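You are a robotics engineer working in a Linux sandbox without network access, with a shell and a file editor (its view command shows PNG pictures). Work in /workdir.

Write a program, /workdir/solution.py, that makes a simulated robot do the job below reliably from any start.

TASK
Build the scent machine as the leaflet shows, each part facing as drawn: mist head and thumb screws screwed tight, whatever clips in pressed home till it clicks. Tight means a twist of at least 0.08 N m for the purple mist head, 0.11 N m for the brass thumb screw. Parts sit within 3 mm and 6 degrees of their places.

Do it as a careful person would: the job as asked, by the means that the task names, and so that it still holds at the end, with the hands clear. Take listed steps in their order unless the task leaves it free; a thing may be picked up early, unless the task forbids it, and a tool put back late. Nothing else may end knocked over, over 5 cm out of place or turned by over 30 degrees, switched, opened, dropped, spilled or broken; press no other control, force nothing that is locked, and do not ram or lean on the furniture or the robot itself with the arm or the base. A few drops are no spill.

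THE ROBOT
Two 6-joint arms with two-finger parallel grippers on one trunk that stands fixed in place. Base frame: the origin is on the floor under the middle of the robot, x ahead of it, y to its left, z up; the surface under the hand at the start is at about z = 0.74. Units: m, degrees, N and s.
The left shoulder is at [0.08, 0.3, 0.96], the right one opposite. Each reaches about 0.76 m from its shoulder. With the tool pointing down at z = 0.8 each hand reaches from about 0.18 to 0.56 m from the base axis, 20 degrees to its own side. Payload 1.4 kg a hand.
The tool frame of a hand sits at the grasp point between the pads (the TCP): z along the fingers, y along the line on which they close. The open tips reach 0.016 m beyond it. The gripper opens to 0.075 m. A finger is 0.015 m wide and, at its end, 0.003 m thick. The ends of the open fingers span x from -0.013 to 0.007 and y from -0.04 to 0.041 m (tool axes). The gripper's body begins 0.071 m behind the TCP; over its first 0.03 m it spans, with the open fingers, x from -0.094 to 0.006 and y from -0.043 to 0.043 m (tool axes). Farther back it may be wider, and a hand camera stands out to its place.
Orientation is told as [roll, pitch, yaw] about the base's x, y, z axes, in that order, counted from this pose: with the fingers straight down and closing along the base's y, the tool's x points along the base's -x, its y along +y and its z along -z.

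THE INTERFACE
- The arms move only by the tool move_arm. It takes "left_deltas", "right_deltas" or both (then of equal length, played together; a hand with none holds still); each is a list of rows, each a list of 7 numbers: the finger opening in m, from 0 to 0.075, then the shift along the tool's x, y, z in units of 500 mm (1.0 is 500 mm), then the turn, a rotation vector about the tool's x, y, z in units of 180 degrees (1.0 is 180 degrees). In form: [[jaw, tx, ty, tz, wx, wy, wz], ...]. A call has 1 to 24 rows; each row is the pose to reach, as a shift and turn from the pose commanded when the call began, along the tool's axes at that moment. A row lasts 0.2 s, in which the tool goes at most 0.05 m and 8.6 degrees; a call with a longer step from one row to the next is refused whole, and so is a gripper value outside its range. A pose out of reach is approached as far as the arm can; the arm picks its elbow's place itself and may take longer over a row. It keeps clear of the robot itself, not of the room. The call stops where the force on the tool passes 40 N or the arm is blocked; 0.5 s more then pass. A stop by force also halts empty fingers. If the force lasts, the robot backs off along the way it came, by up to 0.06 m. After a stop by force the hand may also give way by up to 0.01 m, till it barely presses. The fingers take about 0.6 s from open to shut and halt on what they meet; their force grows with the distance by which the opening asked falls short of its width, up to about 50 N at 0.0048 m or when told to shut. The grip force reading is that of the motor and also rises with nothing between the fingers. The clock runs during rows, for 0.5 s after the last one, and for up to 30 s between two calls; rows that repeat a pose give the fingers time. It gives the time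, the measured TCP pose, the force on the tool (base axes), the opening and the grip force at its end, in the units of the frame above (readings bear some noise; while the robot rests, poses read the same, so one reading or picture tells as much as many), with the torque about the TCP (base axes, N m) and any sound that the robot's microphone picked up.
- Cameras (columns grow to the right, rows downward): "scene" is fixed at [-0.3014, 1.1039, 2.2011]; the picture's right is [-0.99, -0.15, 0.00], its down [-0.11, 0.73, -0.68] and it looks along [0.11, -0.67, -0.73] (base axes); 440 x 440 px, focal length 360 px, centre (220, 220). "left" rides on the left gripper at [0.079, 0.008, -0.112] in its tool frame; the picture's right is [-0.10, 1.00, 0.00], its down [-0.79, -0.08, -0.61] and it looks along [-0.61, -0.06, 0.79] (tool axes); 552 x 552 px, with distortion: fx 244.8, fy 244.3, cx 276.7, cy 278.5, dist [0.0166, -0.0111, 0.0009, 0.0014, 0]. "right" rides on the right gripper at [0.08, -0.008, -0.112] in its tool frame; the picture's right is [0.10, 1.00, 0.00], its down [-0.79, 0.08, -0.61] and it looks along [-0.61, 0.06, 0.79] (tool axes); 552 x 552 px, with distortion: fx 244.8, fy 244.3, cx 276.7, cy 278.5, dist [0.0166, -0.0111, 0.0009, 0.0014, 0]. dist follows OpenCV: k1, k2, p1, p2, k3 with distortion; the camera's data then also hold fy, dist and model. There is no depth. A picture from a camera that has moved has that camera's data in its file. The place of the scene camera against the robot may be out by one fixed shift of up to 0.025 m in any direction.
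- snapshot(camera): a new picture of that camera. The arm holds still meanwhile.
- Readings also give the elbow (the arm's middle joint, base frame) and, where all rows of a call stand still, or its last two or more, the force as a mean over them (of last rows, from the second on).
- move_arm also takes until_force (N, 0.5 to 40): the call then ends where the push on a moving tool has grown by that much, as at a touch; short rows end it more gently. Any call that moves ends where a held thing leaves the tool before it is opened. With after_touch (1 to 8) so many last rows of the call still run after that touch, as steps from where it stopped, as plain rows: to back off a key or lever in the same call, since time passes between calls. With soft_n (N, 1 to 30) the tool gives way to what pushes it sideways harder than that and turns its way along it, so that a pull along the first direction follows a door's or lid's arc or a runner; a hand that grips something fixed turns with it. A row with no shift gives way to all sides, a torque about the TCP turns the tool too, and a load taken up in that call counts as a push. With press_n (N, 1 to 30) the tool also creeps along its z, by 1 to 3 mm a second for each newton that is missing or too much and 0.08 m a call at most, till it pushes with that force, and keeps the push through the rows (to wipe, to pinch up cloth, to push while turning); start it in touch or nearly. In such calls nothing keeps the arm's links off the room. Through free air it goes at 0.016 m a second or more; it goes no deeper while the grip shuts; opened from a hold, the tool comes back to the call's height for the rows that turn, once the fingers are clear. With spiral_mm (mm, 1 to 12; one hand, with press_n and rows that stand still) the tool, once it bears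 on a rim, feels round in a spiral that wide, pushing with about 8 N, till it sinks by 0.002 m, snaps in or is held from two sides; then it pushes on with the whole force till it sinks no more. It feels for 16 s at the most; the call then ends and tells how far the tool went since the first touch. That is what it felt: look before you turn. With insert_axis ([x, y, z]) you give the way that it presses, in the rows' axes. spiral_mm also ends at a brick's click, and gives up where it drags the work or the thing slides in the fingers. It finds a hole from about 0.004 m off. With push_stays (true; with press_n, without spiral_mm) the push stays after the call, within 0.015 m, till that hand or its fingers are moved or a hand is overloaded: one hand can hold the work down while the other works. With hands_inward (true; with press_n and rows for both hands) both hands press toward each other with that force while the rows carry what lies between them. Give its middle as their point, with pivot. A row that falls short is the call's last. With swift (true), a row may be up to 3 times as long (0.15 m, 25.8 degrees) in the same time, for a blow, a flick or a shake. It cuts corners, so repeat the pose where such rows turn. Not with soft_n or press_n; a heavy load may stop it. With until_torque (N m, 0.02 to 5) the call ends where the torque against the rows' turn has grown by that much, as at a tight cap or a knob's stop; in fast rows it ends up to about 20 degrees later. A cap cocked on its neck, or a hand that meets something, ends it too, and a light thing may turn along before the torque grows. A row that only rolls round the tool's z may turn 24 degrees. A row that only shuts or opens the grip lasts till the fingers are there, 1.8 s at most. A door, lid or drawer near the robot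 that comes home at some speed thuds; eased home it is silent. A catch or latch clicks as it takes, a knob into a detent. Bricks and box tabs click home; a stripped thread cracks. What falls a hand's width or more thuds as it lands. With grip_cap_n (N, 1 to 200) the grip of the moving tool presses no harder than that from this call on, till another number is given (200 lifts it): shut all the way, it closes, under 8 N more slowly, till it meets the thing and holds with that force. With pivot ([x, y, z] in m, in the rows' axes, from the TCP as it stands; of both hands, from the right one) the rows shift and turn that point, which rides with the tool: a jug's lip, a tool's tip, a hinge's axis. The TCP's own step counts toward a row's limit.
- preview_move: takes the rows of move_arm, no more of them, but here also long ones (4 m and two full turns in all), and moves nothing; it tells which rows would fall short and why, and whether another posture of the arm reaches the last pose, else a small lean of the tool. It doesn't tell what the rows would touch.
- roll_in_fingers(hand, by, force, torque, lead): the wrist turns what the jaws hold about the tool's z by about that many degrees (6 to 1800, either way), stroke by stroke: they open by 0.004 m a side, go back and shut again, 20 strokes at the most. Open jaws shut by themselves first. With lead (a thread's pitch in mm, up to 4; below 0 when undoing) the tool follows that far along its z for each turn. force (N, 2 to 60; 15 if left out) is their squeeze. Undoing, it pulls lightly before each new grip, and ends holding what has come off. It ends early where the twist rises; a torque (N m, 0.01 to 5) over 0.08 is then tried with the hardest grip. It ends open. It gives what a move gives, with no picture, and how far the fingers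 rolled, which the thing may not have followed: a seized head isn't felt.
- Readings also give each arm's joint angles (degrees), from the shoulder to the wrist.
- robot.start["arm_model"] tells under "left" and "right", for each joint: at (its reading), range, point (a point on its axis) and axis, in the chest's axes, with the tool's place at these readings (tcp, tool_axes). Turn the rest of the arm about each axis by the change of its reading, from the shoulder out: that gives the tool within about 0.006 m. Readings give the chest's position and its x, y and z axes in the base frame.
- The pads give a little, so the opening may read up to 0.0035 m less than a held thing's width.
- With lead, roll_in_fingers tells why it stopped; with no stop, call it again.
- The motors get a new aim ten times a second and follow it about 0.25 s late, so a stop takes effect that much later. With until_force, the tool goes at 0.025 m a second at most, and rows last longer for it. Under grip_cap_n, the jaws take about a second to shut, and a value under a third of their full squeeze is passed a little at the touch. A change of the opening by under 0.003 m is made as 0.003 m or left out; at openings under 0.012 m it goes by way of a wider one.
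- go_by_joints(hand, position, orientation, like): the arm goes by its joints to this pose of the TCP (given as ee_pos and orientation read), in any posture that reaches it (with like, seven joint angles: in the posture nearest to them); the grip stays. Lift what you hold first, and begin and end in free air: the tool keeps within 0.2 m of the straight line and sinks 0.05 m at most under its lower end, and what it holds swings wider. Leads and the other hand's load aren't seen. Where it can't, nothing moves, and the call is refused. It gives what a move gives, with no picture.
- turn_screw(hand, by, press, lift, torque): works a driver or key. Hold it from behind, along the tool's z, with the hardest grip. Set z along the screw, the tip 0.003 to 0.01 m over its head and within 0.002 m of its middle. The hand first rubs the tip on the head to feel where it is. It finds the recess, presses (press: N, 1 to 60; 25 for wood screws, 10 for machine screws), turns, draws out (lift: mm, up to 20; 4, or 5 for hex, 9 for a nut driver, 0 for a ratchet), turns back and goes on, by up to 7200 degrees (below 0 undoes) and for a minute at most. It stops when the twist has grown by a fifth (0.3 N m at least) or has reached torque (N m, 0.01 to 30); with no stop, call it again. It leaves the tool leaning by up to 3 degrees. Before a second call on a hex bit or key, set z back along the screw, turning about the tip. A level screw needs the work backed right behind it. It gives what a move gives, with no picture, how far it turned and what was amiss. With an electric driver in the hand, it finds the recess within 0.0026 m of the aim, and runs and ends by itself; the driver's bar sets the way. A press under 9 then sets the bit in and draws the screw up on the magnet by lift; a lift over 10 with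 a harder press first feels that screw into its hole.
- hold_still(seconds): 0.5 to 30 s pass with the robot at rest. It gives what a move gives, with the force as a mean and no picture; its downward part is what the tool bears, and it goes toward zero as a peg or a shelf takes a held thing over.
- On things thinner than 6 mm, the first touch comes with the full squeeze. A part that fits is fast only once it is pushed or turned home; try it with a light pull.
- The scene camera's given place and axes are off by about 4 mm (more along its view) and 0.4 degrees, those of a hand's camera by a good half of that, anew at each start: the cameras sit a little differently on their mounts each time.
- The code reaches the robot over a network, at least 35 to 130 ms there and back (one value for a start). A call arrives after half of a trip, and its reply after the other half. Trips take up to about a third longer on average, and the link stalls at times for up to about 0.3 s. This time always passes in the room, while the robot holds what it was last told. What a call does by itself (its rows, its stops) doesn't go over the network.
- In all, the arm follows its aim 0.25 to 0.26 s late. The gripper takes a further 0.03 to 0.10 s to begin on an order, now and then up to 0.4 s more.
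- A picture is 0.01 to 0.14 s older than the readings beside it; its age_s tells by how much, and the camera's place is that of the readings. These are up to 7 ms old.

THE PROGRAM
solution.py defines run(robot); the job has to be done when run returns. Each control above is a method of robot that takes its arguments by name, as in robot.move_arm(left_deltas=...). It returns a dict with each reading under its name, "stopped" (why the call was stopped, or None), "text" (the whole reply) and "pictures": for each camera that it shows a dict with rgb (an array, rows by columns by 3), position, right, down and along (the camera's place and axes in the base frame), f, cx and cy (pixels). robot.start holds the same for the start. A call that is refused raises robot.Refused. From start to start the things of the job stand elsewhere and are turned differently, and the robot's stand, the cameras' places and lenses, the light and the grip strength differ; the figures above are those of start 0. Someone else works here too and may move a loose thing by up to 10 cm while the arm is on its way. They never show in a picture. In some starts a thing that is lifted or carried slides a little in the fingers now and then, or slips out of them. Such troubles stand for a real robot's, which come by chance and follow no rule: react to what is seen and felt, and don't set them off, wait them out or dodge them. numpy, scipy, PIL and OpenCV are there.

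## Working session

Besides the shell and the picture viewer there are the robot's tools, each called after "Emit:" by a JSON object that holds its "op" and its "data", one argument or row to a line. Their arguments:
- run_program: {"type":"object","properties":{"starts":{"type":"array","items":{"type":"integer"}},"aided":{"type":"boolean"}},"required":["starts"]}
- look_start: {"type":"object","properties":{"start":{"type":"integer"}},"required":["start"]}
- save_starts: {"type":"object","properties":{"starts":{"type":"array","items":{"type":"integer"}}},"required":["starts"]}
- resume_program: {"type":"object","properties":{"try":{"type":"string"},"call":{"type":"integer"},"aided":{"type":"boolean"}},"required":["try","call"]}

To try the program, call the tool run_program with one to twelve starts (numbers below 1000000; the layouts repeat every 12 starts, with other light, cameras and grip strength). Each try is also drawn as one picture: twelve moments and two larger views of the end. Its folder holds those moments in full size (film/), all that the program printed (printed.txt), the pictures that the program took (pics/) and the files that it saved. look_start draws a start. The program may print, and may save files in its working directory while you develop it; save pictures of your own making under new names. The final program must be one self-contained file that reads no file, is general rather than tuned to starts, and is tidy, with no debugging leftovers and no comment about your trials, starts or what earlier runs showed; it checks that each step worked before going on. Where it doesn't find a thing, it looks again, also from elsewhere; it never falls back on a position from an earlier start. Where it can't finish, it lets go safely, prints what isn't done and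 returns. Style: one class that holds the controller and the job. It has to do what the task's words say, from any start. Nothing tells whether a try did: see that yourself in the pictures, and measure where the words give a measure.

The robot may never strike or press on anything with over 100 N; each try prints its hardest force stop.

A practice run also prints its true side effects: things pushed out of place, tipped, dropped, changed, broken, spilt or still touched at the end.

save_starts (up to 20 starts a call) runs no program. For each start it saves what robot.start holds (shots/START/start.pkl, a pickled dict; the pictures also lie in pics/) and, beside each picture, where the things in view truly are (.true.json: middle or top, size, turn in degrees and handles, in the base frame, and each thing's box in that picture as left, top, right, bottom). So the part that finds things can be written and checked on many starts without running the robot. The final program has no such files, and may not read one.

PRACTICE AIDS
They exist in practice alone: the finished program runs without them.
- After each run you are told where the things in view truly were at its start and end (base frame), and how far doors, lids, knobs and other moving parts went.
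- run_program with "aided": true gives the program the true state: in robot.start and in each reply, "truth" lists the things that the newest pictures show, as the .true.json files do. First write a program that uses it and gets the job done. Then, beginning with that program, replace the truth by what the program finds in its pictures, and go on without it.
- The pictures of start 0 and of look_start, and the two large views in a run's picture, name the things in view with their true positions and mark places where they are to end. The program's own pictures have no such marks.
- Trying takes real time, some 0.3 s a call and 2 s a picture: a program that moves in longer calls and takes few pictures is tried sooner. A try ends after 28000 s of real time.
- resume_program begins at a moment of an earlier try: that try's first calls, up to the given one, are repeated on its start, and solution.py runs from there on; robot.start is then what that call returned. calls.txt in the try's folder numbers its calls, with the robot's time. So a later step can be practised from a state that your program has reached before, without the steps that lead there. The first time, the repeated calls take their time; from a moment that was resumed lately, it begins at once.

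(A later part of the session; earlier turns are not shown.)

```bash
cd /workdir && cat src/c_vision.py src/d_search.py
```

```text
# ---------------------------------------------------------------- seeing

EDGE_NOISE = 0.6  # pixels, for one of many neighbouring edge samples


def project(view, points):
    """Pixels and depths of points in a view."""
    local = (points - view.T[:3, 3]) @ view.T[:3, :3]
    depth = np.maximum(local[..., 2], 1.0)
    return local[..., :2] / depth[..., None] * view.focal + view.centre, depth


def pixel_index(image, pixels):
    rows, columns = image.shape
    return (np.clip(pixels[..., 1] + 0.5, 0, rows - 1).astype("i4") * columns
            + np.clip(pixels[..., 0] + 0.5, 0, columns - 1).astype("i4"))


def pick_pixels(image, pixels):
    """The values of an image at the nearest pixels, taken from its border beyond it."""
    return image.take(pixel_index(image, pixels))


def in_sight(view, points, things):
    """Which points are inside the picture and hidden neither by the gripper nor by these things."""
    clear = pick_pixels(view.free, project(view, points)[0]) > 0
    eye = view.T[:3, 3]
    for thing in things:
        i = np.flatnonzero(clear)
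        rays, middle = points[i] - eye, thing.T[:3, 3] - eye
        distance = norm(rays, axis=1)
        rays /= distance[:, None]
        near = middle @ middle - (rays @ middle) ** 2 < thing.shape.radius ** 2
        if near.any():
            run = cast(thing.shape, apply(inv(thing.T), eye[None])[0], rays[near] @ thing.T[:3, :3])[0]
            clear[i[near]] = run > distance[near] - 3
    return clear


def visible_edges(view, shape, T, others):
    """The edge samples of a solid that a view shows, and which way is outward at its outline."""
    eye = apply(inv(T), view.T[None, :3, 3])[0]
    rays = shape.points - eye
    facing = np.einsum("ijk,ik->ij", shape.normals, rays) < 0
    i = np.flatnonzero((facing[:, 0] != facing[:, 1]) | facing[:, 0] & shape.sharp)
    i = i[in_sight(view, apply(T, shape.points[i]), others)]
    i = i[cast(shape, eye, unit(rays[i]))[0] > norm(rays[i], axis=1) - 1]
    return i, facing[i, 0] != facing[i, 1]


def match_edges(view, pixels, normals, reach):
    """How far along its normal each sample finds an edge in the picture, and how clear that is."""
    steps = np.arange(-reach - 1, reach + 1.1, 0.5)
    across = normals[:, None, ::-1] * [0.8, -0.8]
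    lines = pixels[:, None] + steps[:, None] * normals[:, None]
    profile = sum(cv2.remap(view.image, (lines + k * across).astype("f4"), None, cv2.INTER_CUBIC) / 192
                  for k in (-1, 0, 1))
    change = norm(profile[:, 2:] - profile[:, :-2], axis=2)
    peaks = (change[:, 1:-1] >= change[:, :-2]) & (change[:, 1:-1] > change[:, 2:])
    merit = peaks * np.sqrt(change[:, 1:-1]) * np.exp(-(steps[2:-2] / reach) ** 2)
    best = merit.argmax(1)
    a, b, c = (change[np.arange(len(best)), best + k] for k in range(3))
    offset = steps[best + 2] + 0.25 * (a - c) / np.minimum(a - 2 * b + c, -1e-6)
    return offset, (merit.max(1) > 0) * np.clip((b - 4) / 12, 0, 1)


def edge_terms(view, shape, T, samples, pivot, reach, shift=0.0):
    """For edge samples: how a nudge about the pivot moves them in the picture, and where they should be."""
    i, outline = samples
    points, R = apply(T, shape.points[i]), T[:3, :3]
    pixels, depth = project(view, points)
    rays = points - view.T[:3, 3]
    sideways = unit(np.cross(rays, shape.tangents[i] @ R.T))
    sideways *= np.where((sideways * (shape.normals[i].sum(1) @ R.T)).sum(1) < 0, -1, 1)[:, None]
    flat = (sideways @ view.T[:3, :3])[:, :2]
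    rate = sideways * (view.focal[0] / depth / (norm(flat, axis=1) + 1e-6))[:, None]
    offset, clarity = match_edges(view, pixels + shift, unit(flat), reach)
    size = shape.lengths[i] * view.focal[0] / depth * norm(np.cross(unit(rays), shape.tangents[i] @ R.T), axis=1)
    rates = np.c_[rate, np.radians(np.cross(points - pivot, rate)), outline, unit(flat)]
    return rates, offset, clarity, np.minimum(size / 2, 1)


def fit_edges(pairs, T, cov, reaches=(3, 2, 2, 1.5, 1.5), prior=None, slack=0.01):
    """Moves the pose T till the edges fixed to it match the pictures.

    pairs holds (view, solid, its pose in T, things that may hide it). The pose is drawn toward
    prior (T if none) with the covariance cov. One more unknown takes up the blur that makes
    outlines seem wider or narrower, and each pair may slide in its picture by about slack pixels.
    Gives the pose, its covariance, the share of the edges that were found, and their number.
    """
    prior, slides = T if prior is None else prior, np.zeros((len(pairs), 2))
    stiffness = np.diag(np.r_[np.zeros(6), 1 / 0.2 ** 2, np.full(slides.size, 1 / slack ** 2)])
    stiffness[:6, :6] = inv(cov)
    result = SimpleNamespace(T=T, cov=cov, support=0.0, count=0.0, information=np.zeros((6, 6)))
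    for k, reach in enumerate(reaches):
        if k % 3 == 0:
            seen = [visible_edges(view, shape, T @ place, others) for view, shape, place, others in pairs]
        terms = []
        for n, (view, shape, place, _) in enumerate(pairs):
            if len(seen[n][0]):
                rates, *rest = edge_terms(view, shape, T @ place, seen[n], T[:3, 3], reach, slides[n])
                terms.append([np.c_[rates[:, :7], np.kron(np.eye(len(pairs))[n], rates[:, 7:])], *rest])
        if not terms:
            return result
        J, offset, clarity, size = map(np.concatenate, zip(*terms))
        pull, step = stiffness @ np.r_[step_between(T, prior), 0, -slides.ravel()], np.zeros(len(stiffness))
        for scale in (reach / 2, reach / 3, reach / 4):
            weight = clarity * size / (1 + ((offset - J @ step) / scale) ** 2) / EDGE_NOISE ** 2
            H = J.T @ (J * weight[:, None]) + stiffness
            step = np.linalg.solve(H, J.T @ (weight * offset) + pull)
        T, slides = nudged(T, step[:6]), slides + step[7:].reshape(-1, 2)
    found = np.sqrt(clarity) * (np.abs(offset - J @ step) < 0.8)
    result.T, result.cov, result.count = T, inv(H)[:6, :6], size.sum()
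    result.support = (found * size).sum() / (size.sum() + 5)
    result.information = inv(result.cov) - stiffness[:6, :6]
    return result


TABLE_COLOUR = np.array([112.0, 138.0, 117.0])
# Each colour after white balance on the table: hue (None: neutral), its tolerance, ranges of saturation and value.
COLOURS = {
    None: (0, 0, 2, 2, 9, 9),
    "table": (131, 40, 0.11, 0.34, 0.2, 0.9),
    "grey": (None, 0, -1, 0.27, 0.15, 0.8),
    "white": (None, 0, -1, 0.2, 0.52, 9),
    "black": (None, 0, -1, 0.4, 0.001, 0.27),
    "blue": (222, 18, 0.5, 2, 0.15, 9),
    "red": (356, 11, 0.5, 2, 0.2, 9),
    "green": (138, 22, 0.42, 2, 0.12, 9),
    "gold": (70, 35, 0.4, 2, 0.2, 9),
    "yellow": (53, 6, 0.55, 2, 0.35, 9),
    "brass": (43, 9, 0.55, 2, 0.2, 9),
    "orange": (21, 9, 0.72, 2, 0.42, 9),
    "brown": (20, 12, 0.35, 2, 0.2, 0.55),
    "wood": (30, 14, 0.3, 9, 0.2, 9),
    "purple": (275, 20, 0.4, 2, 0.15, 9),
}
COLOUR_INDEX = {name: k for k, name in enumerate(COLOURS)}
CONFUSED = {"brass": ["brass", "yellow", "gold"], "brown": ["brown", "orange", "wood"]}
SURE, LIKELY = 1.0, 0.6  # merits of a fit
INNER, OUTER = 64, 48  # template points within and just around an outline


@lru_cache
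def colour_table():
    """How well each RGB value, cut to 6 bits a channel, fits each colour."""
    rgb = (np.indices((64, 64, 64)).reshape(3, -1, 1).transpose(1, 2, 0) + 0.5) / 64
    h, s, v = cv2.cvtColor(rgb.astype("f4"), cv2.COLOR_RGB2HSV)[:, 0].T

    def ramp(x):
        return np.clip(x + 0.5, 0, 1)

    red, green, blue = rgb[:, 0].T
    neutral = ramp((0.1 - (green - (red + blue) / 2) / np.maximum(v, 0.3)) / 0.06)
    fits = []
    for name, (hue, wide, s0, s1, v0, v1) in COLOURS.items():
        soft = 0.9 if name in ("white", "black") else 0.35
        fits.append((neutral if hue is None else ramp((wide - np.abs((h - hue + 180) % 360 - 180)) / (wide / 2 + 1)))
                    * ramp((s - s0) / (0.04 + 0.2 * abs(s0))) * ramp((s1 - s) / (0.04 + 0.2 * s1))
                    * ramp(np.log(v / v0) / soft) * ramp(np.log(v1 / v) / soft))
    return np.stack(fits, 1).astype("f4")


def table_gain(rgb):
    """The channel gains that give the table its usual colour, or None where too little of it shows."""
    pixels = cv2.blur(rgb[:330], (5, 5))[::4, ::4].reshape(-1, 3) + 1.0
    tint = np.log(pixels[:, ::2] / pixels[:, 1:2]) - np.log(TABLE_COLOUR[::2] / TABLE_COLOUR[1])
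    fits = (np.abs(tint.mean(1)) < 0.1) & (np.abs(tint).max(1) < 0.22) & (pixels[:, 1] > 70)
    if fits.sum() < 1200:
        return None
    fits &= norm(tint - np.median(tint[fits], 0), axis=1) < 0.07
    return TABLE_COLOUR / np.median(pixels[fits], 0) if fits.sum() > 600 else None


def make_view(picture, gain, T):
    """An undistorted, white-balanced picture with the pose of its camera."""
    K = np.array([[picture["f"], 0, picture["cx"]], [0, picture["fy"], picture["cy"]], [0, 0, 1]])
    size = picture["rgb"].shape[1], int(0.635 * len(picture["rgb"]))  # the gripper's body fills the rest
    lens = cv2.initUndistortRectifyMap(K, np.array(picture["dist"]), None, K, size, cv2.CV_32FC2)[0]
    image = cv2.remap((picture["rgb"] * gain).astype("f4"), lens, None, cv2.INTER_CUBIC)
    image = cv2.GaussianBlur(image, (0, 0), 0.5)
    bits = np.clip(cv2.GaussianBlur(image, (0, 0), 0.5) / 4, 0, 63).astype("i4")
    free = np.zeros(size[::-1], "u1")
    free[6:-6, 6:-6] = 1
    return SimpleNamespace(image=(64 * image).astype("i2"), codes=bits[..., 0] << 12 | bits[..., 1] << 6 | bits[..., 2],
                           free=free, T=T, focal=K[[0, 1], [0, 1]], centre=K[:2, 2])


def outline_mask(view, pieces, T, margin):
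    """The pixels that some pieces cover, widened by a margin."""
    mask = np.zeros_like(view.free)
    for piece in pieces:
        corners = piece.corners.reshape(-1, 3)
        pixels, depth = project(view, apply(T, corners))
        if depth.min() < 15 < depth.max():
            pixels, depth = project(view, apply(T, np.linspace(corners[:, None], corners, 20).reshape(-1, 3)))
        if depth.max() > 15:
            cv2.fillConvexPoly(mask, cv2.convexHull(np.round(pixels[depth > 15]).astype("i4")), 1)
    return cv2.dilate(mask, np.ones((2 * margin + 1,) * 2))


def without(view, things, colours=COLOURS):
    """A copy of a view in which the pieces of these things that have these colours are blotted out."""
    free = view.free.copy()
    for thing in things:
        free[outline_mask(view, [p for p in thing.shape.pieces if p.colour in colours], thing.T, 2) > 0] = 0
    return SimpleNamespace(**dict(vars(view), free=free))


@lru_cache
def directions(count=160):
    """Unit vectors spread evenly over the sphere."""
    z, a = 1 - (2 * np.arange(count) + 1) / count, np.arange(count) * np.pi * (3 - 5 ** 0.5)
    return np.c_[np.sqrt(1 - z * z) * np.cos(a), np.sqrt(1 - z * z) * np.sin(a), z]


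def templates(shape):
    """For each viewing direction: points within the solid's outline and just around it, with their colours."""
    if shape.templates is None:
        colours = np.array([COLOUR_INDEX[p.colour] for p in shape.pieces])
        pitch, points, labels = 0.7 + shape.radius / 45, [], []
        for d in directions():
            axes = np.linalg.svd(d[None])[2][1:]
            flat = shape.corners @ axes.T
            a, b = np.meshgrid(*(np.arange(lo - 3 * pitch, hi + 3 * pitch, pitch)
                                 for lo, hi in zip(flat.min(0), flat.max(0))))
            origins = np.c_[a.ravel(), b.ravel()] @ axes + d * shape.radius
            run, piece = cast(shape, origins, -d + 0 * origins)
            hit = np.isfinite(run)
            gap, (row, column) = distance_transform_edt(~hit.reshape(a.shape), return_indices=True)
            nearest = (row * a.shape[1] + column).ravel()
            usable = colours[piece[nearest]] > 0
            usable |= ~usable.any()
            sets = np.flatnonzero(hit & usable), np.flatnonzero(~hit & (gap.ravel() < 2.9) & (usable | ~hit))
            k = np.concatenate([s[np.linspace(0, len(s) - 1, n).astype(int)] for s, n in zip(sets, (INNER, OUTER))])
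            points.append(origins[k] - d * run[nearest[k], None])
            labels.append(colours[piece[nearest[k]]])
        shape.templates = np.array(points), np.array(labels)
    return shape.templates


def main_colour(shape):
    return next(piece.colour for piece in shape.pieces if piece.colour not in (None, "grey"))


def colour_middle(shape):
    points, labels = templates(shape)
    return points[:, :INNER][labels[:, :INNER] == COLOUR_INDEX[main_colour(shape)]].mean(0)


def likeness(views, shape, T, others=None):
    """How well a solid at each pose explains the colours: 1 if they fill its outline and end there."""
    points, labels = templates(shape)
    total, weights = 0.0, 0.05
    for view in views:
        toward = np.einsum("nij,ni->nj", T[:, :3, :3], view.T[:3, 3] - T[:, :3, 3])
        k = (toward @ directions().T).argmax(1)
        world = apply(T, points[k])
        flat = pixel_index(view.free, project(view, world)[0])
        clear = view.free.take(flat)
        if others is not None:
            clear = in_sight(view, world.reshape(-1, 3), others).reshape(flat.shape)
        fits = colour_table().take(view.codes.take(flat) * len(COLOURS) + labels[k]) * clear
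        inner, outer = clear[:, :INNER].sum(1), clear[:, INNER:].sum(1)
        weight = inner / INNER * 200 / np.maximum(norm(toward, axis=1), 150)
        total += weight * (fits[:, :INNER].sum(1) / (inner + 2) - fits[:, INNER:].sum(1) / (outer + 2))
        weights += weight
    return total / weights


def climb(score, T, sigma, rng, rounds=8, tries=40):
    """Improves each pose by random trials that narrow from round to round; gives poses and scores."""
    for scale in np.geomspace(1, 0.2, rounds):
        steps = rng.normal(size=(len(T), tries, 6)) * sigma * scale
        steps[:, 0] = 0
        scores = score(nudged(T[:, None], steps).reshape(-1, 4, 4)).reshape(len(T), tries)
        best = np.take_along_axis(steps, np.argsort(-scores)[:, :4, None], 1)
        T = nudged(T, np.average(best, 1, [4, 2, 1, 1]))
    return T, score(T)


def calibrate(errors, sightings, mounts):
    """Fits the arms' errors and the landmarks' places to all sightings of landmarks; gives the errors."""
    marks = list({id(s.thing): s.thing for s in sightings}.values())
    usual = np.r_[[2.0] * 6, [0.5] * 3, 4, 4, 6, [0.8] * 3, [0.15] * 3]
    stacks = []
    for k, hand in enumerate(SIDE):
        own = [s for s in sightings if s.hand == hand]
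        if own:
            stacks.append((k, hand, np.array([s.q for s in own]), np.array([mounts[hand] @ s.seen for s in own]),
                           [[m is s.thing for m in marks].index(True) for s in own],
                           np.array([np.linalg.cholesky(inv(s.cov)).T for s in own])))

    def places(x):
        return at(*x[36:].reshape(-1, 3).T[:2]) @ about("z", x[38::3])

    def misfit(x):
        parts = [x[:36] / np.tile(usual, 2)]
        for k, hand, q, seen, index, weight in stacks:
            off = step_between(places(x)[index], true_pose(hand, x[18 * k:18 * k + 18], q) @ seen)
            off = np.einsum("nij,nj->ni", weight, off)
            parts.append((off / (1 + (off ** 2).sum(1, keepdims=True) / robust) ** 0.25).ravel())
        return np.concatenate(parts)

    robust = 25.0
    start = [[m.T[0, 3], m.T[1, 3], np.degrees(np.arctan2(m.T[1, 0], m.T[0, 0]))] for m in marks]
    x = least_squares(misfit, np.r_[errors["left"], errors["right"], np.ravel(start)], max_nfev=20).x
    for mark, T in zip(marks, places(x)):
        mark.T = T
    return {"left": x[:18], "right": x[18:36]}
```

```bash
cd /workdir && cat src/e_plan.py src/f_grasp.py src/m_class.py
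```

```text
# ---------------------------------------------------------------- room for the gripper

MAP_CORNER, MAP_SIZE = np.array([150.0, -800.0]), (900, 1600)  # one cell a millimetre


def relief_of(things):
    """The height of the highest thing over each spot of the table."""
    relief = np.zeros(MAP_SIZE, "u1")
    for thing in things:
        layer, slices = np.zeros_like(relief), []
        for piece in thing.shape.pieces:
            rings = apply(thing.T, piece.corners)
            if np.ptp(rings[..., 2], axis=1).max() > 2 or norm(np.ptp(rings.mean(1), axis=0)[:2]) > 2:
                rings = np.linspace(rings, np.roll(rings, 1, 1), 12)
                rings = np.linspace(rings[:, 0], rings[:, 1], 24)
            corners = rings.reshape(-1, 3)
            top = corners[:, 2].max()
            for z in top - 2 * np.unique((top - corners[:, 2]) // 2):
                slices.append((z, z - piece.depth, corners[corners[:, 2] > z - 2.01, :2]))
        for _, z, corners in sorted(slices, key=lambda s: s[0]):
            outline = cv2.convexHull(np.round(8 * (corners - MAP_CORNER)[:, ::-1]).astype("i4"))
            cv2.fillConvexPoly(layer, outline, int(np.clip(round(z), 0, 255)), shift=3)
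        relief = np.maximum(relief, layer)
    return relief


def widened(relief, radius):
    """A relief whose heights reach that much farther sideways, or less far if the radius is below 0."""
    kernel = cv2.getStructuringElement(cv2.MORPH_ELLIPSE, (2 * abs(radius) + 1,) * 2)
    return (cv2.dilate if radius > 0 else cv2.erode)(relief, kernel)


def height(relief, points):
    k = np.clip(points[..., :2] - MAP_CORNER + 0.5, 0, np.subtract(MAP_SIZE, 1)).astype(np.intp)
    return relief[k[..., 0], k[..., 1]]


def gap_over(relief, points):
    """How far the lowest of each set of points stays above a relief."""
    return (points[..., 2] - height(relief, points)).min(-1)


@lru_cache
def hull_points(kind):
    return skin(SHAPES[kind].pieces, min(SHAPES[kind].radius / 3.5, 14))


def unrest(ground, kind, T):
    """By how much a part at each pose would hover over the ground or stick in it."""
    points = apply(T, hull_points(kind))
    return np.maximum(gap_over(ground.wide, points) - 1.5, 0) + np.maximum(-gap_over(ground.narrow, points) - 1.5, 0)


@lru_cache
def hand_skin():
    """Points on the shut gripper, near its tips and farther back; a fourth number tells which finger each is on."""
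    tips, shanks = finger_pieces(0, 3), finger_pieces(0)
    near = skin(tips, 3.5)
    far = skin([piece for piece in shanks if piece.corners[..., 2].max() < -8], 9)
    body = skin(HAND_BODY, 16)
    return (np.c_[near, np.where(near[:, 1] < 0, -1, 1)],
            np.r_[np.c_[far, np.sign(far[:, 1])], np.c_[body, np.zeros(len(body))]])


def hand_points(jaw):
    """The two sets of points on the gripper, for an opening or for each of several."""
    half = np.asarray(jaw, float)[..., None, None] / 2
    return [points[:, :3] + points[:, 3:] * half * [0, 1, 0] for points in hand_skin()]


def crowding(room, T, jaw):
    """A price for how tightly the gripper is hemmed in at each pose; infinite where it collides."""
    price, left, jaw = np.zeros(len(T)), np.arange(len(T)), np.broadcast_to(jaw, len(T))
    near, far = (apply(T, points) for points in hand_points(jaw))
    for fine, coarse, cost in ((6, 12, 0.5), (3, 8, 1.5), (1, 5, np.inf)):
        left = left[(gap_over(room[fine], near[left]) < 0.5) | (gap_over(room[coarse], far[left]) < coarse / 2)]
        price[left] = cost
    return price


def stepped(A, B, shift, turn):
    """Poses along the straight way from A to B, at most that far and that many degrees apart."""
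    distance, angle = apart(A, B)
    count = int(max(distance / shift, angle / turn)) + 1
    return nudged(A, np.outer(np.arange(1, count + 1) / count, step_between(A, B)))


def thinned(path, shift, turn):
    """As few poses of a dense path as keep the steps within these limits."""
    distance, angle = apart(path[:-1], path[1:])
    progress = np.r_[0, np.cumsum(np.maximum(distance / shift, angle / turn))]
    marks = np.linspace(0, progress[-1], int(progress[-1]) + 2)[1:]
    k = np.clip(np.searchsorted(progress, marks), 1, len(path) - 1)
    share = (marks - progress[k - 1]) / np.maximum(progress[k] - progress[k - 1], 1e-9)
    return nudged(path[k - 1], share[:, None] * step_between(path[k - 1], path[k]))


# ---------------------------------------------------------------- the leaflet, and ways to hold its parts


def step_of(kind, x, y, z, depth, push, drop=0.0, twist=0.0):
    """A part's place on the chassis. It goes in by depth and takes that push; it may be let go drop above."""
    return SimpleNamespace(kind=kind, place=at(x, y, z), depth=depth, push=push, drop=drop, twist=twist)


STEPS = [step_of("cell", -74.9, y, 23.2, 12.5, 20, drop=4) for y in (-38.25, 38.25, -12.75, 12.75)] + [
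    step_of("card", 66, -20, 23, 13, 20),
    step_of("strap", -75, 0, 35.4, 8, 20),
    step_of("fan", -8, -22, 24, 12, 20),
    step_of("filter", -8, -46, 24, 12, 20),
    step_of("bottle", 68, 25, 27, 12, 20),
    step_of("pump", -12, 18, 29, 12, 20),
    step_of("tube", 68, 25, 35.5, 39, 10),
    step_of("bridge", 5, 18, 53, 8, 20),
    step_of("mist head", 68, 25, 65, 19, 10, twist=0.08),
    step_of("cover", 0, 0, 3, 16, 20),
    step_of("screw", *SCREW_POSTS[0], 79, 13, 8, twist=0.11),
    step_of("screw", *SCREW_POSTS[1], 79, 13, 8, twist=0.11),
    step_of("wheel", 45, -47, 88, 9, 20),
    step_of("nozzle", 68, 25, 90.5, 9, 20),
]
ROUND, HALF_TURN = about("z", np.arange(0, 360, 15)), about("z", [0, 180])
EITHER_WAY = np.r_[HALF_TURN, HALF_TURN @ about("x", 180)]
# The turns that leave a part looking the same.
SYMMETRY = {kind: ROUND for kind in ("pump", "tube", "mist head", "screw", "wheel", "nozzle")} | {
    "cell": about("x", np.arange(0, 360, 15)), "strap": EITHER_WAY, "filter": EITHER_WAY, "fan": EITHER_WAY,
    "bottle": ROUND[::6], "bridge": HALF_TURN, "card": ROUND[:1], "cover": ROUND[:1], "chassis": ROUND[:1]}
# Where a part may be pinched: the closing axis, the width, the point between the pads, and a price.
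PINCHES = {
    "cell": [("y", 14.5, (x, 0, 0), abs(x) / 8) for x in (-14, 0, 14)],
    "card": [("y", 2.4, (x, 0, 13), abs(x) / 20) for x in (0, -12)] + [("x", 50, (0, 0, z), 1) for z in (4, 13)],
    "strap": [("x", 16, (0, y, 1), abs(y) / 30) for y in (-25, 0, 25)] + [("z", 10, (0, 0, 0), 1)],
    "fan": [("y", 12, (0, 0, 13), 0), ("x", 40, (0, 0, 12), 0.2), ("x", 40, (0, 0, -12), 0.2)],
    "filter": [("y", 8, (0, 0, 13), 0), ("x", 40, (0, 0, 12), 0.2), ("x", 40, (0, 0, -12), 0.2)],
    "bottle": [("y", 36, (0, 0, 3), 0)],
    "pump": [("y", 27, (0, 0, 8), 0)],
    "tube": [("y", 14, (0, 0, 19.5), 0), ("y", 5.6, (0, 0, 0), 1)],
    "bridge": [("y", 14, (x, 0, 0), abs(x) / 30) for x in (-14, 0, 14)]
              + [("z", 14, (x, 0, 0), 0.3) for x in (-16, 0, 16)] + [("x", 50, (0, 0, 0), 0.5)],
    "mist head": [("y", 30, (0, 0, 2), 0), ("y", 30, (0, 0, -13), 0.3)],
    "screw": [("y", 20, (0, 0, 7), 0), ("y", 4.8, (0, 0, -6), 1)],
    "wheel": [("y", 22, (0, 0, 1), 0)],
    "nozzle": [("y", 22, (0, 0, -3), 0)],
    "cover": [("y", 14.7, (-2, -5, 87), 0)],
    "chassis": [],
}
APPROACH = 28.0  # the last stretch to a part runs along the fingers
PAD = -1.5  # the middle of the pads in the tool's x


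@lru_cache
def grasps_of(kind):
    """The ways to pinch a part: tool poses in the part's axes, with their widths and prices."""
    frames = [(at(*point) @ {"x": about("z", 90), "y": np.eye(4), "z": about("x", 90)}[axis], width, price)
              for axis, width, point, price in PINCHES[kind]]
    if kind == "chassis":
        frames = [(at(x, y, z) @ about("z", np.degrees(np.arctan2(y, x)) + skew), width, np.hypot(x, y) / 100)
                  for x, y, z, width in ((22, 18, 36, 12), (-34, 48, 60, 13), (45, -47, 58, 12))
                  for skew in range(0, 180, 30)]
    poses, widths, prices = [], [], []
    for frame, width, price in frames:
        for depth, extra in ((2, 0), (7, 0.1), (11, 0.4), (13, 1.2)):
            T = (frame @ about("y", np.arange(0, 360, 15))[:, None] @ HALF_TURN @ at(-PAD, 0, -depth)).reshape(-1, 4, 4)
            near, far = hand_points(width + 3)
            T = T[depth_in(SHAPES[kind], apply(T, near[::2])).max(1) < -0.5]
            T = T[depth_in(SHAPES[kind], apply(T, far[far[:, 2] > -70][::2])).max(1) < -1.5]
            poses, widths, prices = poses + list(T), widths + [width] * len(T), prices + [price + extra] * len(T)
    return SimpleNamespace(poses=np.array(poses), widths=np.array(widths), prices=np.array(prices))


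# ---------------------------------------------------------------- the controller and the job


# Poses for a first look, as x, y (to the hand's own side), z, yaw and pitch.
OVERVIEW = [(370, 470, 220, 10, 20), (470, 380, 200, 75, 10), (545, 320, 190, 0, 25), (380, 290, 235, 0, 15),
            (450, 280, 200, -75, 10), (500, 90, 200, -15, 22), (370, 120, 215, -25, 12), (420, 110, 170, -70, 30)]


def hand_pose(hand, x, y, z, yaw, pitch):
    return at(x, SIDE[hand] * y, z) @ about("z", SIDE[hand] * yaw) @ about("y", -pitch) @ DOWN


def parking_pose(hand):
    return hand_pose(hand, 220, 430, 260, 20, 0)


def thing_of(kind, T=None, name=None):
    return SimpleNamespace(kind=kind, name=name or kind, shape=SHAPES[kind], T=T, place=None)


class Trouble(Exception):
    """A step did not work out."""


class ScentMachineBuilder:
    """Finds the parts with the hand cameras and puts the machine together."""

    def __init__(self, robot):
        self.robot, self.reading = robot, robot.start
        self.rng = np.random.default_rng(0)
        self.errors = {hand: np.zeros(18) for hand in SIDE}
        self.drift = {hand: np.eye(4) for hand in SIDE}  # what the last picture showed beyond the errors
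        self.gain = {hand: np.ones(3) for hand in SIDE}
        self.aim = {hand: self.read_pose(hand) for hand in SIDE}  # the pose last commanded
        self.jaw = {hand: JAW_OPEN for hand in SIDE}
        self.mount = {}
        for hand in SIDE:
            picture = robot.start["pictures"][hand]
            camera = at(*(1000 * np.array(picture["position"]) - [0, 0, TABLE_HEIGHT]))
            axes = np.array([picture["right"], picture["down"], picture["along"]])
            camera[:3, :3] = Rotation.from_matrix(axes.T).as_matrix()
            self.mount[hand] = inv(self.aim[hand]) @ camera
        self.held, self.parked, self.together = dict.fromkeys(SIDE), dict.fromkeys(SIDE, False), False
        self.things = {kind: thing_of(kind) for kind in ("chassis", "cover", "parts tray", "fittings tray", "leaflet")}
        self.views, self.table, self.last_room = [], None, (None, None)
        self.headroom = 55  # kept free everywhere while there are parts that have not been found

    # ------------------------------------------------------------ readings

    def read_pose(self, hand):
        T = at(*(1000 * np.array(self.reading[hand + "_ee_pos"]) - [0, 0, TABLE_HEIGHT]))
        T[:3, :3] = Rotation.from_euler("xyz", self.reading[hand + "_orientation"], degrees=True).as_matrix()
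        return T @ DOWN

    def joints(self, hand):
        return inverse(hand, self.read_pose(hand))[0]

    def tool(self, hand):
        return self.drift[hand] @ true_pose(hand, self.errors[hand], self.joints(hand))

    def opening(self, hand):
        return 1000 * self.reading[hand + "_gripper_width"]
```

```bash
cd /workdir && cat src/n_see.py src/o_move.py
```

```text
    # ------------------------------------------------------------ looking

    def others(self, *left_out):
        """All things whose place is known, but for these."""
        return [t for t in self.things.values() if t.T is not None and not any(t is u for u in left_out)]

    def snap(self, hand):
        picture = self.robot.snapshot(camera=hand)["pictures"][hand]
        gain = table_gain(picture["rgb"])
        if gain is not None:
            self.gain[hand] = gain
        view = make_view(picture, self.gain[hand], self.tool(hand) @ self.mount[hand])
        view.hand, view.q, view.jaw = hand, self.joints(hand), self.opening(hand)
        for holder, part in self.held.items():
            if part:
                part.T = self.tool(holder) @ part.grip
        return view

    def mask_fingers(self, view):
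        view.free &= 1 - outline_mask(view, finger_pieces(view.jaw), view.T @ inv(self.mount[view.hand]), 2)

    def fit_mount(self, hand, views):
        """Finds how the camera truly sits on the hand, from the outline of the open fingers."""
        for view in views:
            view.T = self.mount[hand]
        pairs = [(view, solid(finger_pieces(view.jaw, 4)), np.eye(4), []) for view in views]
        for _, shape, _, _ in pairs:
            shape.sharp[:] = False
        fits = [fit_edges(pairs, at(*start), spread(2, 0.25), (6, 4, 3, 2, 1.5, 1.5), np.eye(4))
                for start in ((0, 0, 0), (2, 2, 0), (2, -2, 0), (-2, 2, 0), (-2, -2, 0))]
        best = max(fits, key=lambda fit: fit.support)
        self.mount[hand] = inv(best.T) @ self.mount[hand]
        self.note("mount", hand, best.support, step_between(np.eye(4), best.T))  #DBG

    def place_cameras(self, views):
        for view in views:
            view.T = true_pose(view.hand, self.errors[view.hand], view.q) @ self.mount[view.hand]

    def sight(self, thing, view, T, doubt):
        """Fits a large thing, believed within about doubt mm of T, in a single view."""
        starts, reaches = [T], (3, 2, 2, 1.5)
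        if doubt > 3:
            sigma = np.r_[doubt, doubt, doubt / 2, doubt / 12, doubt / 12, doubt / 5] * 0.7
            tried, scores = climb(partial(likeness, [view], thing.shape), np.array([T] * 4), sigma, self.rng, 6)
            starts = tried[np.argsort(-scores)[:2]] if doubt > 10 else [T, tried[scores.argmax()]]
            reaches = (9, 7, 5, 4, 3, 2, 1.5)
        pairs = [(view, thing.shape, np.eye(4), self.others(thing))]
        fit = max((fit_edges(pairs, start, spread(doubt, doubt / 5), reaches, T) for start in starts),
                  key=lambda f: f.support)
        lever = np.eye(6)
        lever[:3, 3:] = np.radians(np.cross(T[:3, 3] - view.T[:3, 3], np.eye(3)))
        cov = 2 * inv(fit.information + 1e-4 * np.eye(6)) + lever @ spread(0.7, 0.12) @ lever.T
        return SimpleNamespace(thing=thing, hand=view.hand, q=view.q, T=fit.T, seen=inv(view.T) @ fit.T, cov=cov,
                               support=fit.support, count=fit.count)

    def showing(self, thing, T, views):
        """The views that show much of a thing at T, the best first."""
        points = apply(T, thing.shape.points[::7])
        share = [in_sight(v, points, self.others(thing)).mean() for v in views]
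        merit = [s / norm(v.T[:3, 3] - T[:3, 3]) for s, v in zip(share, views)]
        return [views[k] for k in np.argsort(merit)[::-1] if share[k] > 0.3]

    def find_large(self, thing, views, doubt):
        """Searches the table for the chassis, the cover, the leaflet or a tray; tells whether it was found."""
        x, y, yaw = (a.ravel() for a in np.mgrid[320:760:25, -540:541:25, -180:180 if thing.name == "chassis" else 0:15])
        T = at(x + 350 * (thing.name == "leaflet"), y, TRAY_FLOOR * (thing.name == "cover")) @ about("z", yaw)
        rest = [without(view, self.others(thing)) for view in views]
        scores, starts = likeness(rest[::2], thing.shape, T), []
        for _ in range(3):
            starts.append(T[scores.argmax()])
            scores[apart(T, starts[-1])[0] < 120] = -1
        score = partial(likeness, rest, thing.shape)
        starts, scores = climb(score, np.array(starts), np.r_[14, 14, 0, 0, 0, 7], self.rng, 6)
        if thing.name == "leaflet":
            thing.T = starts[scores.argmax()] if scores.max() > 0.25 else None
            return thing.T is not None
        turns = about("z", np.arange(0, 360, 90 if "tray" in thing.name else 180))
        best, thing.T = 0.0, None

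        def try_out(poses, doubt):
            nonlocal best
            shown = self.showing(thing, poses[0], views)[:4]
            for T in poses:
                fits = [self.sight(thing, view, T, doubt) for view in shown]
                merits = [fit.count * max(fit.support - 0.45, 0) for fit in fits]
                self.note("large", thing.name, T[:2, 3], np.array([f.support for f in fits]), sum(merits))  #DBG
                if sum(merits) > best:
                    best, thing.T = sum(merits), levelled(fits[np.argmax(merits)].T, T[2, 3])

        for start in starts[scores > 0.7 * scores.max()]:
            try_out(start @ turns, doubt)
        if thing.name == "parts tray" and self.things["cover"].T is not None:
            try_out([levelled(self.things["cover"].T @ COVER_TO_TRAY, 0)], doubt)
        if thing.T is not None:
            try_out(thing.T @ turns, doubt / 2)
        return thing.T is not None

    def calibrate_arms(self, views):
        """Finds the large things, and from them how far the arms' readings are off."""
        def take(marks, doubt):
            found = [self.sight(t, view, t.T, doubt) for t in marks for view in self.showing(t, t.T, views)]
            self.note("sight", np.array([s.support for s in found]))  #DBG
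            return [s for s in found if s.support > max(0.5, 0.72 * max(s.support for s in found))]

        sightings = []
        for name, doubt in (("chassis", 20), ("cover", 8), ("fittings tray", 6), ("parts tray", 6), ("leaflet", 6)):
            if self.find_large(self.things[name], views, doubt if sightings else 20) and name in LANDMARKS:
                sightings += take([self.things[name]], doubt)
                self.errors = calibrate(self.errors, sightings, self.mount)
                self.place_cameras(views)
        self.sightings = take([t for t in self.others() if t.name in LANDMARKS], 2)
        self.errors = calibrate(self.errors, self.sightings, self.mount)
        self.place_cameras(views)
        for view in views:
            self.anchor(view, self.landmarks())

    def landmarks(self):
        return [t for t in self.others(*self.held.values()) if t.name in LANDMARKS]

    def ground(self, *left_out):
        """What loose parts may rest on."""
        relief = relief_of(t for t in self.others(*left_out) if t.name != "leaflet")
        return SimpleNamespace(relief=relief, wide=widened(relief, 2), narrow=widened(relief, -2))

    def find_table(self, views):
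        """Outlines the table top."""
        points = np.stack(np.broadcast_arrays(*np.mgrid[200:900:10, -780:781:10], 0), -1)
        votes, weights = 0.0, 0.4
        for view in views:
            pixels = project(view, points)[0]
            weight = pick_pixels(view.free, pixels)
            votes += weight * colour_table()[pick_pixels(view.codes, pixels), COLOUR_INDEX["table"]]
            weights += weight
        top = cv2.morphologyEx((votes / weights > 0.5).astype("u1"), cv2.MORPH_OPEN, np.ones((3, 3)))
        corners = np.concatenate([points[top > 0]] + [apply(t.T, t.shape.corners) for t in self.landmarks()])
        self.table = np.zeros(MAP_SIZE, "u1")
        cv2.fillConvexPoly(self.table, cv2.convexHull((corners[:, :2] - MAP_CORNER)[:, ::-1].astype("i4")), 1)

    def seeing(self, point, views, part, count=5):
        """The nearest views that have a point in sight."""
        others = self.others(part)
        around = point + np.array([(0, 0, 4), (12, 0, 4), (-12, 0, 4), (0, 12, 4), (0, -12, 4)])
        views = sorted(views, key=lambda view: norm(view.T[:3, 3] - point))
        return list(islice((view for view in views if in_sight(view, around, others).mean() > 0.5), count))

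    def judge(self, part, views, T, cov, reaches=(3, 2, 2, 1.5, 1.5), slack=0.7):
        """Fits a part's edges, starting at T, and rates the result by edges and colours together."""
        others = [t for t in self.others(part) if apart(t.T, T)[0] < t.shape.radius + 150]
        fit = fit_edges([(view, part.shape, np.eye(4), others) for view in views], T, cov, reaches, slack=slack)
        fit.likeness = likeness(views, part.shape, fit.T[None], others)[0]
        fit.merit = fit.support + 0.6 * fit.likeness
        return fit

    def fit_about(self, part, views, point, ground):
        """The resting pose in which a part best explains what the views show around a point of its colour."""
        def score(T):
            return likeness(views, part.shape, T) - 0.03 * unrest(ground, part.kind, T)

        def best_of(turns, count, sigma, rounds):
            turns = np.repeat(turns, 1 + 150 // len(turns), 0)
            within = self.rng.normal(size=(len(turns), 3)) * (1 + 0.3 * np.abs(part.shape.corners).max(0))
            T = at(*point) @ turns @ at(*(within - colour_middle(part.shape)).T)
            for _ in range(2):
                T = at(*np.outer(-ray / ray[2], np.clip(gap_over(ground.narrow, apply(T, hull)), -25, 25))) @ T
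            return climb(score, T[np.argsort(-score(T))[:count]], sigma, self.rng, rounds, 20)

        ray = unit(np.sum([unit(view.T[:3, 3] - point) for view in views], 0) + [0, 0, 0.3])
        hull, yaws, far = hull_points(part.kind), about("z", np.arange(0, 360, 10)), 1 + part.shape.radius / 8
        square = [best_of(yaws @ turn, 3, np.r_[far, far, 1, 0, 0, 10], 5) for turn in RESTING[part.kind]]
        top = max(scores.max() for _, scores in square)
        if top < 0.06:
            return None
        turns = nudged(np.eye(4), np.c_[np.zeros((400, 3)), Rotation.random(400, self.rng).as_rotvec(True)])
        T, scores = best_of(turns, 5, np.r_[4, 4, 3, 14, 14, 14], 4)
        T = np.r_[T, [poses[scores.argmax()] for poses, scores in square]]
        T, scores = climb(score, T, np.r_[2, 2, 2, 8, 8, 8], self.rng, 5, 24)
        starts = [(poses[scores.argmax()], spread([3, 3, 1.5], [1, 1, 8]), 0.07 if k else 0.1)
                  for k, (poses, scores) in enumerate(square) if scores.max() > 0.7 * top]
        starts += [(T[k], spread([3, 3, 2], 8), 0.0) for k in np.argsort(-scores)[:3]]
        fits = [self.judge(part, views, T, cov) for T, cov, _ in starts]
        for fit, (_, _, bonus) in zip(fits, starts):
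            fit.merit += bonus - 0.03 * unrest(ground, part.kind, fit.T)
        return max(fits, key=lambda fit: fit.merit)

    def search(self, parts, views):
        """Searches the views for parts whose place is not known, the most striking colours first."""
        grid = np.stack(np.mgrid[260:820:4, -700:700:4], -1)
        ground = self.ground()
        heights = height(ground.narrow, grid)[..., None] + np.array([7.0, 18, 32])
        points = np.stack(np.broadcast_arrays(grid[..., :1], grid[..., 1:], heights), -1).astype("f4")
        inside = height(widened(self.table, 6), grid)[..., None]
        boards = [t for t in self.others() if t.name == "leaflet"]
        views = [without(view, boards) for view in views]
        spots = []
        for view in views:
            pixels, depth = project(view, points)
            spots.append((pixel_index(view.free, pixels), (1e5 / np.maximum(depth, 200) ** 2).astype("f2")))
        for kind in sorted({part.kind for part in parts}, key=list(SHAPES).index):
            wanted, colour = [part for part in parts if part.kind == kind], main_colour(SHAPES[kind])
            rest = [without(view, self.others(), CONFUSED.get(colour, [colour])) for view in views]
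            votes, weights = 0.0, 1.0
            for view, (k, weight) in zip(rest, spots):
                fits = colour_table()[view.codes, COLOUR_INDEX[colour]]
                around = cv2.medianBlur((255 * fits).astype("u1"), 61) / 255 * (colour in ("white", "black"))
                weight = weight * view.free.take(k)
                votes, weights = votes + weight * (cv2.blur(fits, (3, 3)) - around).take(k), weights + weight
            votes = cv2.GaussianBlur((votes / weights).astype("f4"), (0, 0), min(SHAPES[kind].radius / 20, 1.5)) * inside
            found, ground = [], self.ground()
            for _ in range(len(wanted) + 5):
                k = np.unravel_index(votes.argmax(), votes.shape)
                if votes[k] < 0.04 or sum(fit.merit > SURE for fit in found) >= len(wanted):
                    break
                point, shown = points[k].astype(float), self.seeing(points[k], rest, wanted[0])
                self.note("vote", votes[k])  #DBG
                votes[norm(grid - point[:2], axis=-1) < 18] = 0
                fit = self.fit_about(wanted[0], shown, point, ground) if shown else None
                self.note("spot", kind, point, len(shown), fit and (fit.T[:3, 3], round(fit.support, 2), round(fit.likeness, 2)))  #DBG
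                if fit and fit.merit > LIKELY and all(apart(fit.T, other.T)[0] > 10 for other in found):
                    found.append(fit)
                    near = norm(grid - fit.T[:2, 3], axis=-1) < 70
                    near[near] = (depth_in(SHAPES[kind], apply(inv(fit.T), points[near])) > -8).any(-1)
                    votes[near] = 0
                    if len(wanted) > 1:
                        rest = [without(view, [SimpleNamespace(shape=SHAPES[kind], T=fit.T)]) for view in rest]
            for part, fit in zip(wanted, sorted(found, key=lambda fit: -fit.merit)):
                part.T, part.cov = fit.T, fit.cov
                part.fit = fit  #DBG

    def anchor(self, view, marks):
        """Corrects a view's pose by things that stand still; gives the correction."""
        tool = view.T @ inv(self.mount[view.hand])
        pairs = [(view, t.shape, inv(tool) @ t.T, self.others(t)) for t in marks]
        fit = fit_edges(pairs, tool, spread(1.5, 0.3), (4, 3, 2, 1.5))
        correction = tool @ inv(fit.T) if fit.support > 0.4 and fit.count > 60 else np.eye(4)
        view.T = correction @ view.T
        self.note("anchor", view.hand, fit.support, fit.count, step_between(tool, correction @ tool))  #DBG
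        return correction

    def note(self, *words):  #DBG
        pass  #DBG
    def picture(self, *words):  #DBG
        pass  #DBG

    # ------------------------------------------------------------ moving

    def reach(self, hand, T):
        """The joint readings that bring the tool to T, and the room left to the limits."""
        return joints_for(hand, self.errors[hand], inv(self.drift[hand]) @ T)

    def command(self, hand, T):
        """The pose to ask for so that the tool gets to T, or as near as it can."""
        return forward(hand, np.clip(self.reach(hand, T)[0], JOINT_MIN, JOINT_MAX))

    def go_to(self, hand, pose):
        """Commands a pose outright, by the joints; tells whether the robot took it."""
        try:
            self.reading = self.robot.go_by_joints(
                hand=hand, position=((pose[:3, 3] + [0, 0, TABLE_HEIGHT]) / 1000).tolist(),
                orientation=Rotation.from_matrix((pose @ DOWN)[:3, :3]).as_euler("xyz", degrees=True).tolist(),
                like=list(self.reading[hand + "_joint angles"]))
        except self.robot.Refused:
            return False
        self.aim[hand] = pose
        return True

    def relax(self, hand, sink=0.0):
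        """Takes the command, which a push or a stop leaves unknown, back to where the tool is."""
        for lift in (-sink, 2, 8):
            q = inverse(hand, at(z=lift) @ self.read_pose(hand))[0]
            if self.go_to(hand, forward(hand, np.clip(q, JOINT_MIN, JOINT_MAX))):
                return
        raise Trouble("the %s arm does not take its commands" % hand)

    def send(self, hand, poses, **options):
        """One call of move_arm through these commanded poses."""
        steps = step_between(np.eye(4), inv(self.aim[hand]) @ poses)
        rows = np.c_[np.full(len(steps), self.jaw[hand] / 1000), steps[:, :3] / 500, steps[:, 3:] / 180]
        self.reading = self.robot.move_arm(**{hand + "_deltas": rows.tolist()}, **options)
        self.aim[hand] = poses[-1]

    def play(self, hand, poses, jaw=None, **options):
        """Runs through commanded poses, one a row."""
        self.jaw[hand] = self.jaw[hand] if jaw is None else min(jaw, JAW_OPEN)
        for k in range(0, len(poses), 24):
            self.send(hand, poses[k:k + 24], **options)
            distance, angle = apart(self.aim[hand], self.read_pose(hand))
            why = self.reading["stopped"] or (distance > 18 or angle > 6 or "out of reach" in self.reading["text"])
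            if why:
                self.relax(hand)
                raise Trouble("the %s hand did not get through its move (%s)" % (hand, why))

    def slide(self, hand, T, step=8.0, jaw=None, **options):
        """Moves the tool straight to T, by so many mm a row."""
        self.play(hand, stepped(self.aim[hand], self.command(hand, T), step, min(step / 2, 7)), jaw, **options)

    def set_jaw(self, hand, jaw, **options):
        self.play(hand, np.array([self.aim[hand]] * 2), jaw, **options)

    def room(self, *left_out):
        """The relief of all known things but these, widened by several radii."""
        things = self.others(*left_out, *self.held.values())
        key = [self.headroom] + [(t.name, t.T.tobytes()) for t in things]
        if key != self.last_room[0]:
            relief = np.maximum(relief_of(things), self.headroom)
            self.last_room = key, {radius: widened(relief, radius) for radius in (1, 3, 5, 6, 8, 12)}
        return self.last_room[1]

    def moving_points(self, hand):
        """Points on the gripper and on what it holds, in the tool's axes."""
        near, far = hand_points(max(self.opening(hand), self.jaw[hand]))
        part = self.held[hand]
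        return np.r_[near[::5], far, apply(part.grip, hull_points(part.kind)) if part else near[:0]]

    def travel(self, hand, T, jaw=None):
        """Takes the tool to T by the lowest way that clears everything on the table."""
        if not self.parked[OTHER[hand]] and not self.together:
            self.park(OTHER[hand])
        self.jaw[hand] = self.jaw[hand] if jaw is None else min(jaw, JAW_OPEN)
        self.drift[hand], self.parked[hand] = np.eye(4), False
        relief, points = self.room()[12], self.moving_points(hand)
        start, goal = self.aim[hand], self.command(hand, T)
        line = forward(hand, np.linspace(inverse(hand, start)[0], inverse(hand, goal)[0], 50))

        def lifted(poses, level):
            q = inverse(hand, at(z=np.maximum(level - poses[..., 2, 3], 0)) @ poses)[0]
            q = np.clip(q, JOINT_MIN, JOINT_MAX)
            return q, forward(hand, q)

        def clearance(q):
            return gap_over(relief, apply(true_pose(hand, self.errors[hand], q), points))

        for level in np.arange(line[:, 2, 3].min(), 400, 15):
            q, cruise = lifted(line, level)
            if clearance(q).min() > 18:
                break
        else:
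            raise Trouble("there is no free way for the %s hand" % hand)
        pace = (28, 5) if self.held[hand] else (45, 7.3)
        up, down = (lifted(end, np.linspace(end[2, 3], level, 20))[1] for end in (start, goal))
        legs = np.r_[start[None], up], np.r_[up[-1:], cruise], np.r_[down[::-1], goal[None]]
        rows = [thinned(leg, *pace) for leg in legs if np.max(apart(leg[0], leg)) > 0.01]
        self.play(hand, np.concatenate([np.r_[leg, leg[-1:]] for leg in rows] + [goal[None]]))

    def park(self, hand):
        """Takes a hand out of the way, beside the table."""
        self.parked[OTHER[hand]], other = True, self.parked[OTHER[hand]]
        try:
            self.travel(hand, parking_pose(hand))
        finally:
            self.parked[OTHER[hand]] = other
        self.parked[hand] = True

    def viewpoint(self, point, hands, taken, distance=160.0):
        """A hand and its pose for a close look at a point, from another side than the views taken."""
        yaw, pitch, far = (a.ravel() for a in np.meshgrid(np.arange(0, 360, 15), (0, 15, 30, 42), (1, 1.2, 1.5)))
        ray = unit(np.array([0, -0.42, 1]))
        room, others, offers = self.room(), self.others(), []
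        for hand in hands:
            T = at(*point) @ about("z", yaw) @ about("y", -pitch) @ DOWN
            T = T @ at(*-apply(self.mount[hand], np.outer(far * distance, ray)).T)
            q, spare = joints_for(hand, self.errors[hand], T)
            eyes = (T @ self.mount[hand])[:, :3, 3]
            cost = (3 * far + np.abs(pitch - 28) / 40 + np.abs(q - self.joints(hand)).max(1) / 150
                    + 1.5 * self.parked[hand] + 0.3 * np.maximum(8 - spare, 0))
            for view in taken:
                cost += 5 * np.maximum(unit(eyes - point) @ unit(view.T[:3, 3] - point) - 0.6, 0)
            clear = gap_over(room[12], apply(T, np.concatenate(hand_points(JAW_OPEN))[::2])) > 22
            offers += [(cost[k], hand, T[k], eyes[k]) for k in np.flatnonzero(clear & (spare > 2))]
        for _, hand, T, eye in sorted(offers, key=lambda offer: offer[0]):
            large = [t for t in others if t.shape.radius > 100]
            if all(cast(t.shape, apply(inv(t.T), eye[None]), unit(point - eye)[None] @ t.T[:3, :3])[0][0]
                   > norm(point - eye) - 15 for t in large):
                return hand, T
        return None, None

    def look(self, hand, marks=None):
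        """A view from where the hand is, corrected by the landmarks in it."""
        view = self.snap(hand)
        self.mask_fingers(view)
        self.drift[hand] = self.anchor(view, self.landmarks() if marks is None else marks) @ self.drift[hand]
        return view

    def look_at(self, point, hands=SIDE, taken=(), distance=160.0):
        hand, T = self.viewpoint(np.asarray(point, float), hands, taken, distance)
        if hand is None:
            return []
        self.travel(hand, T, JAW_OPEN)
        return [self.look(hand)]
```

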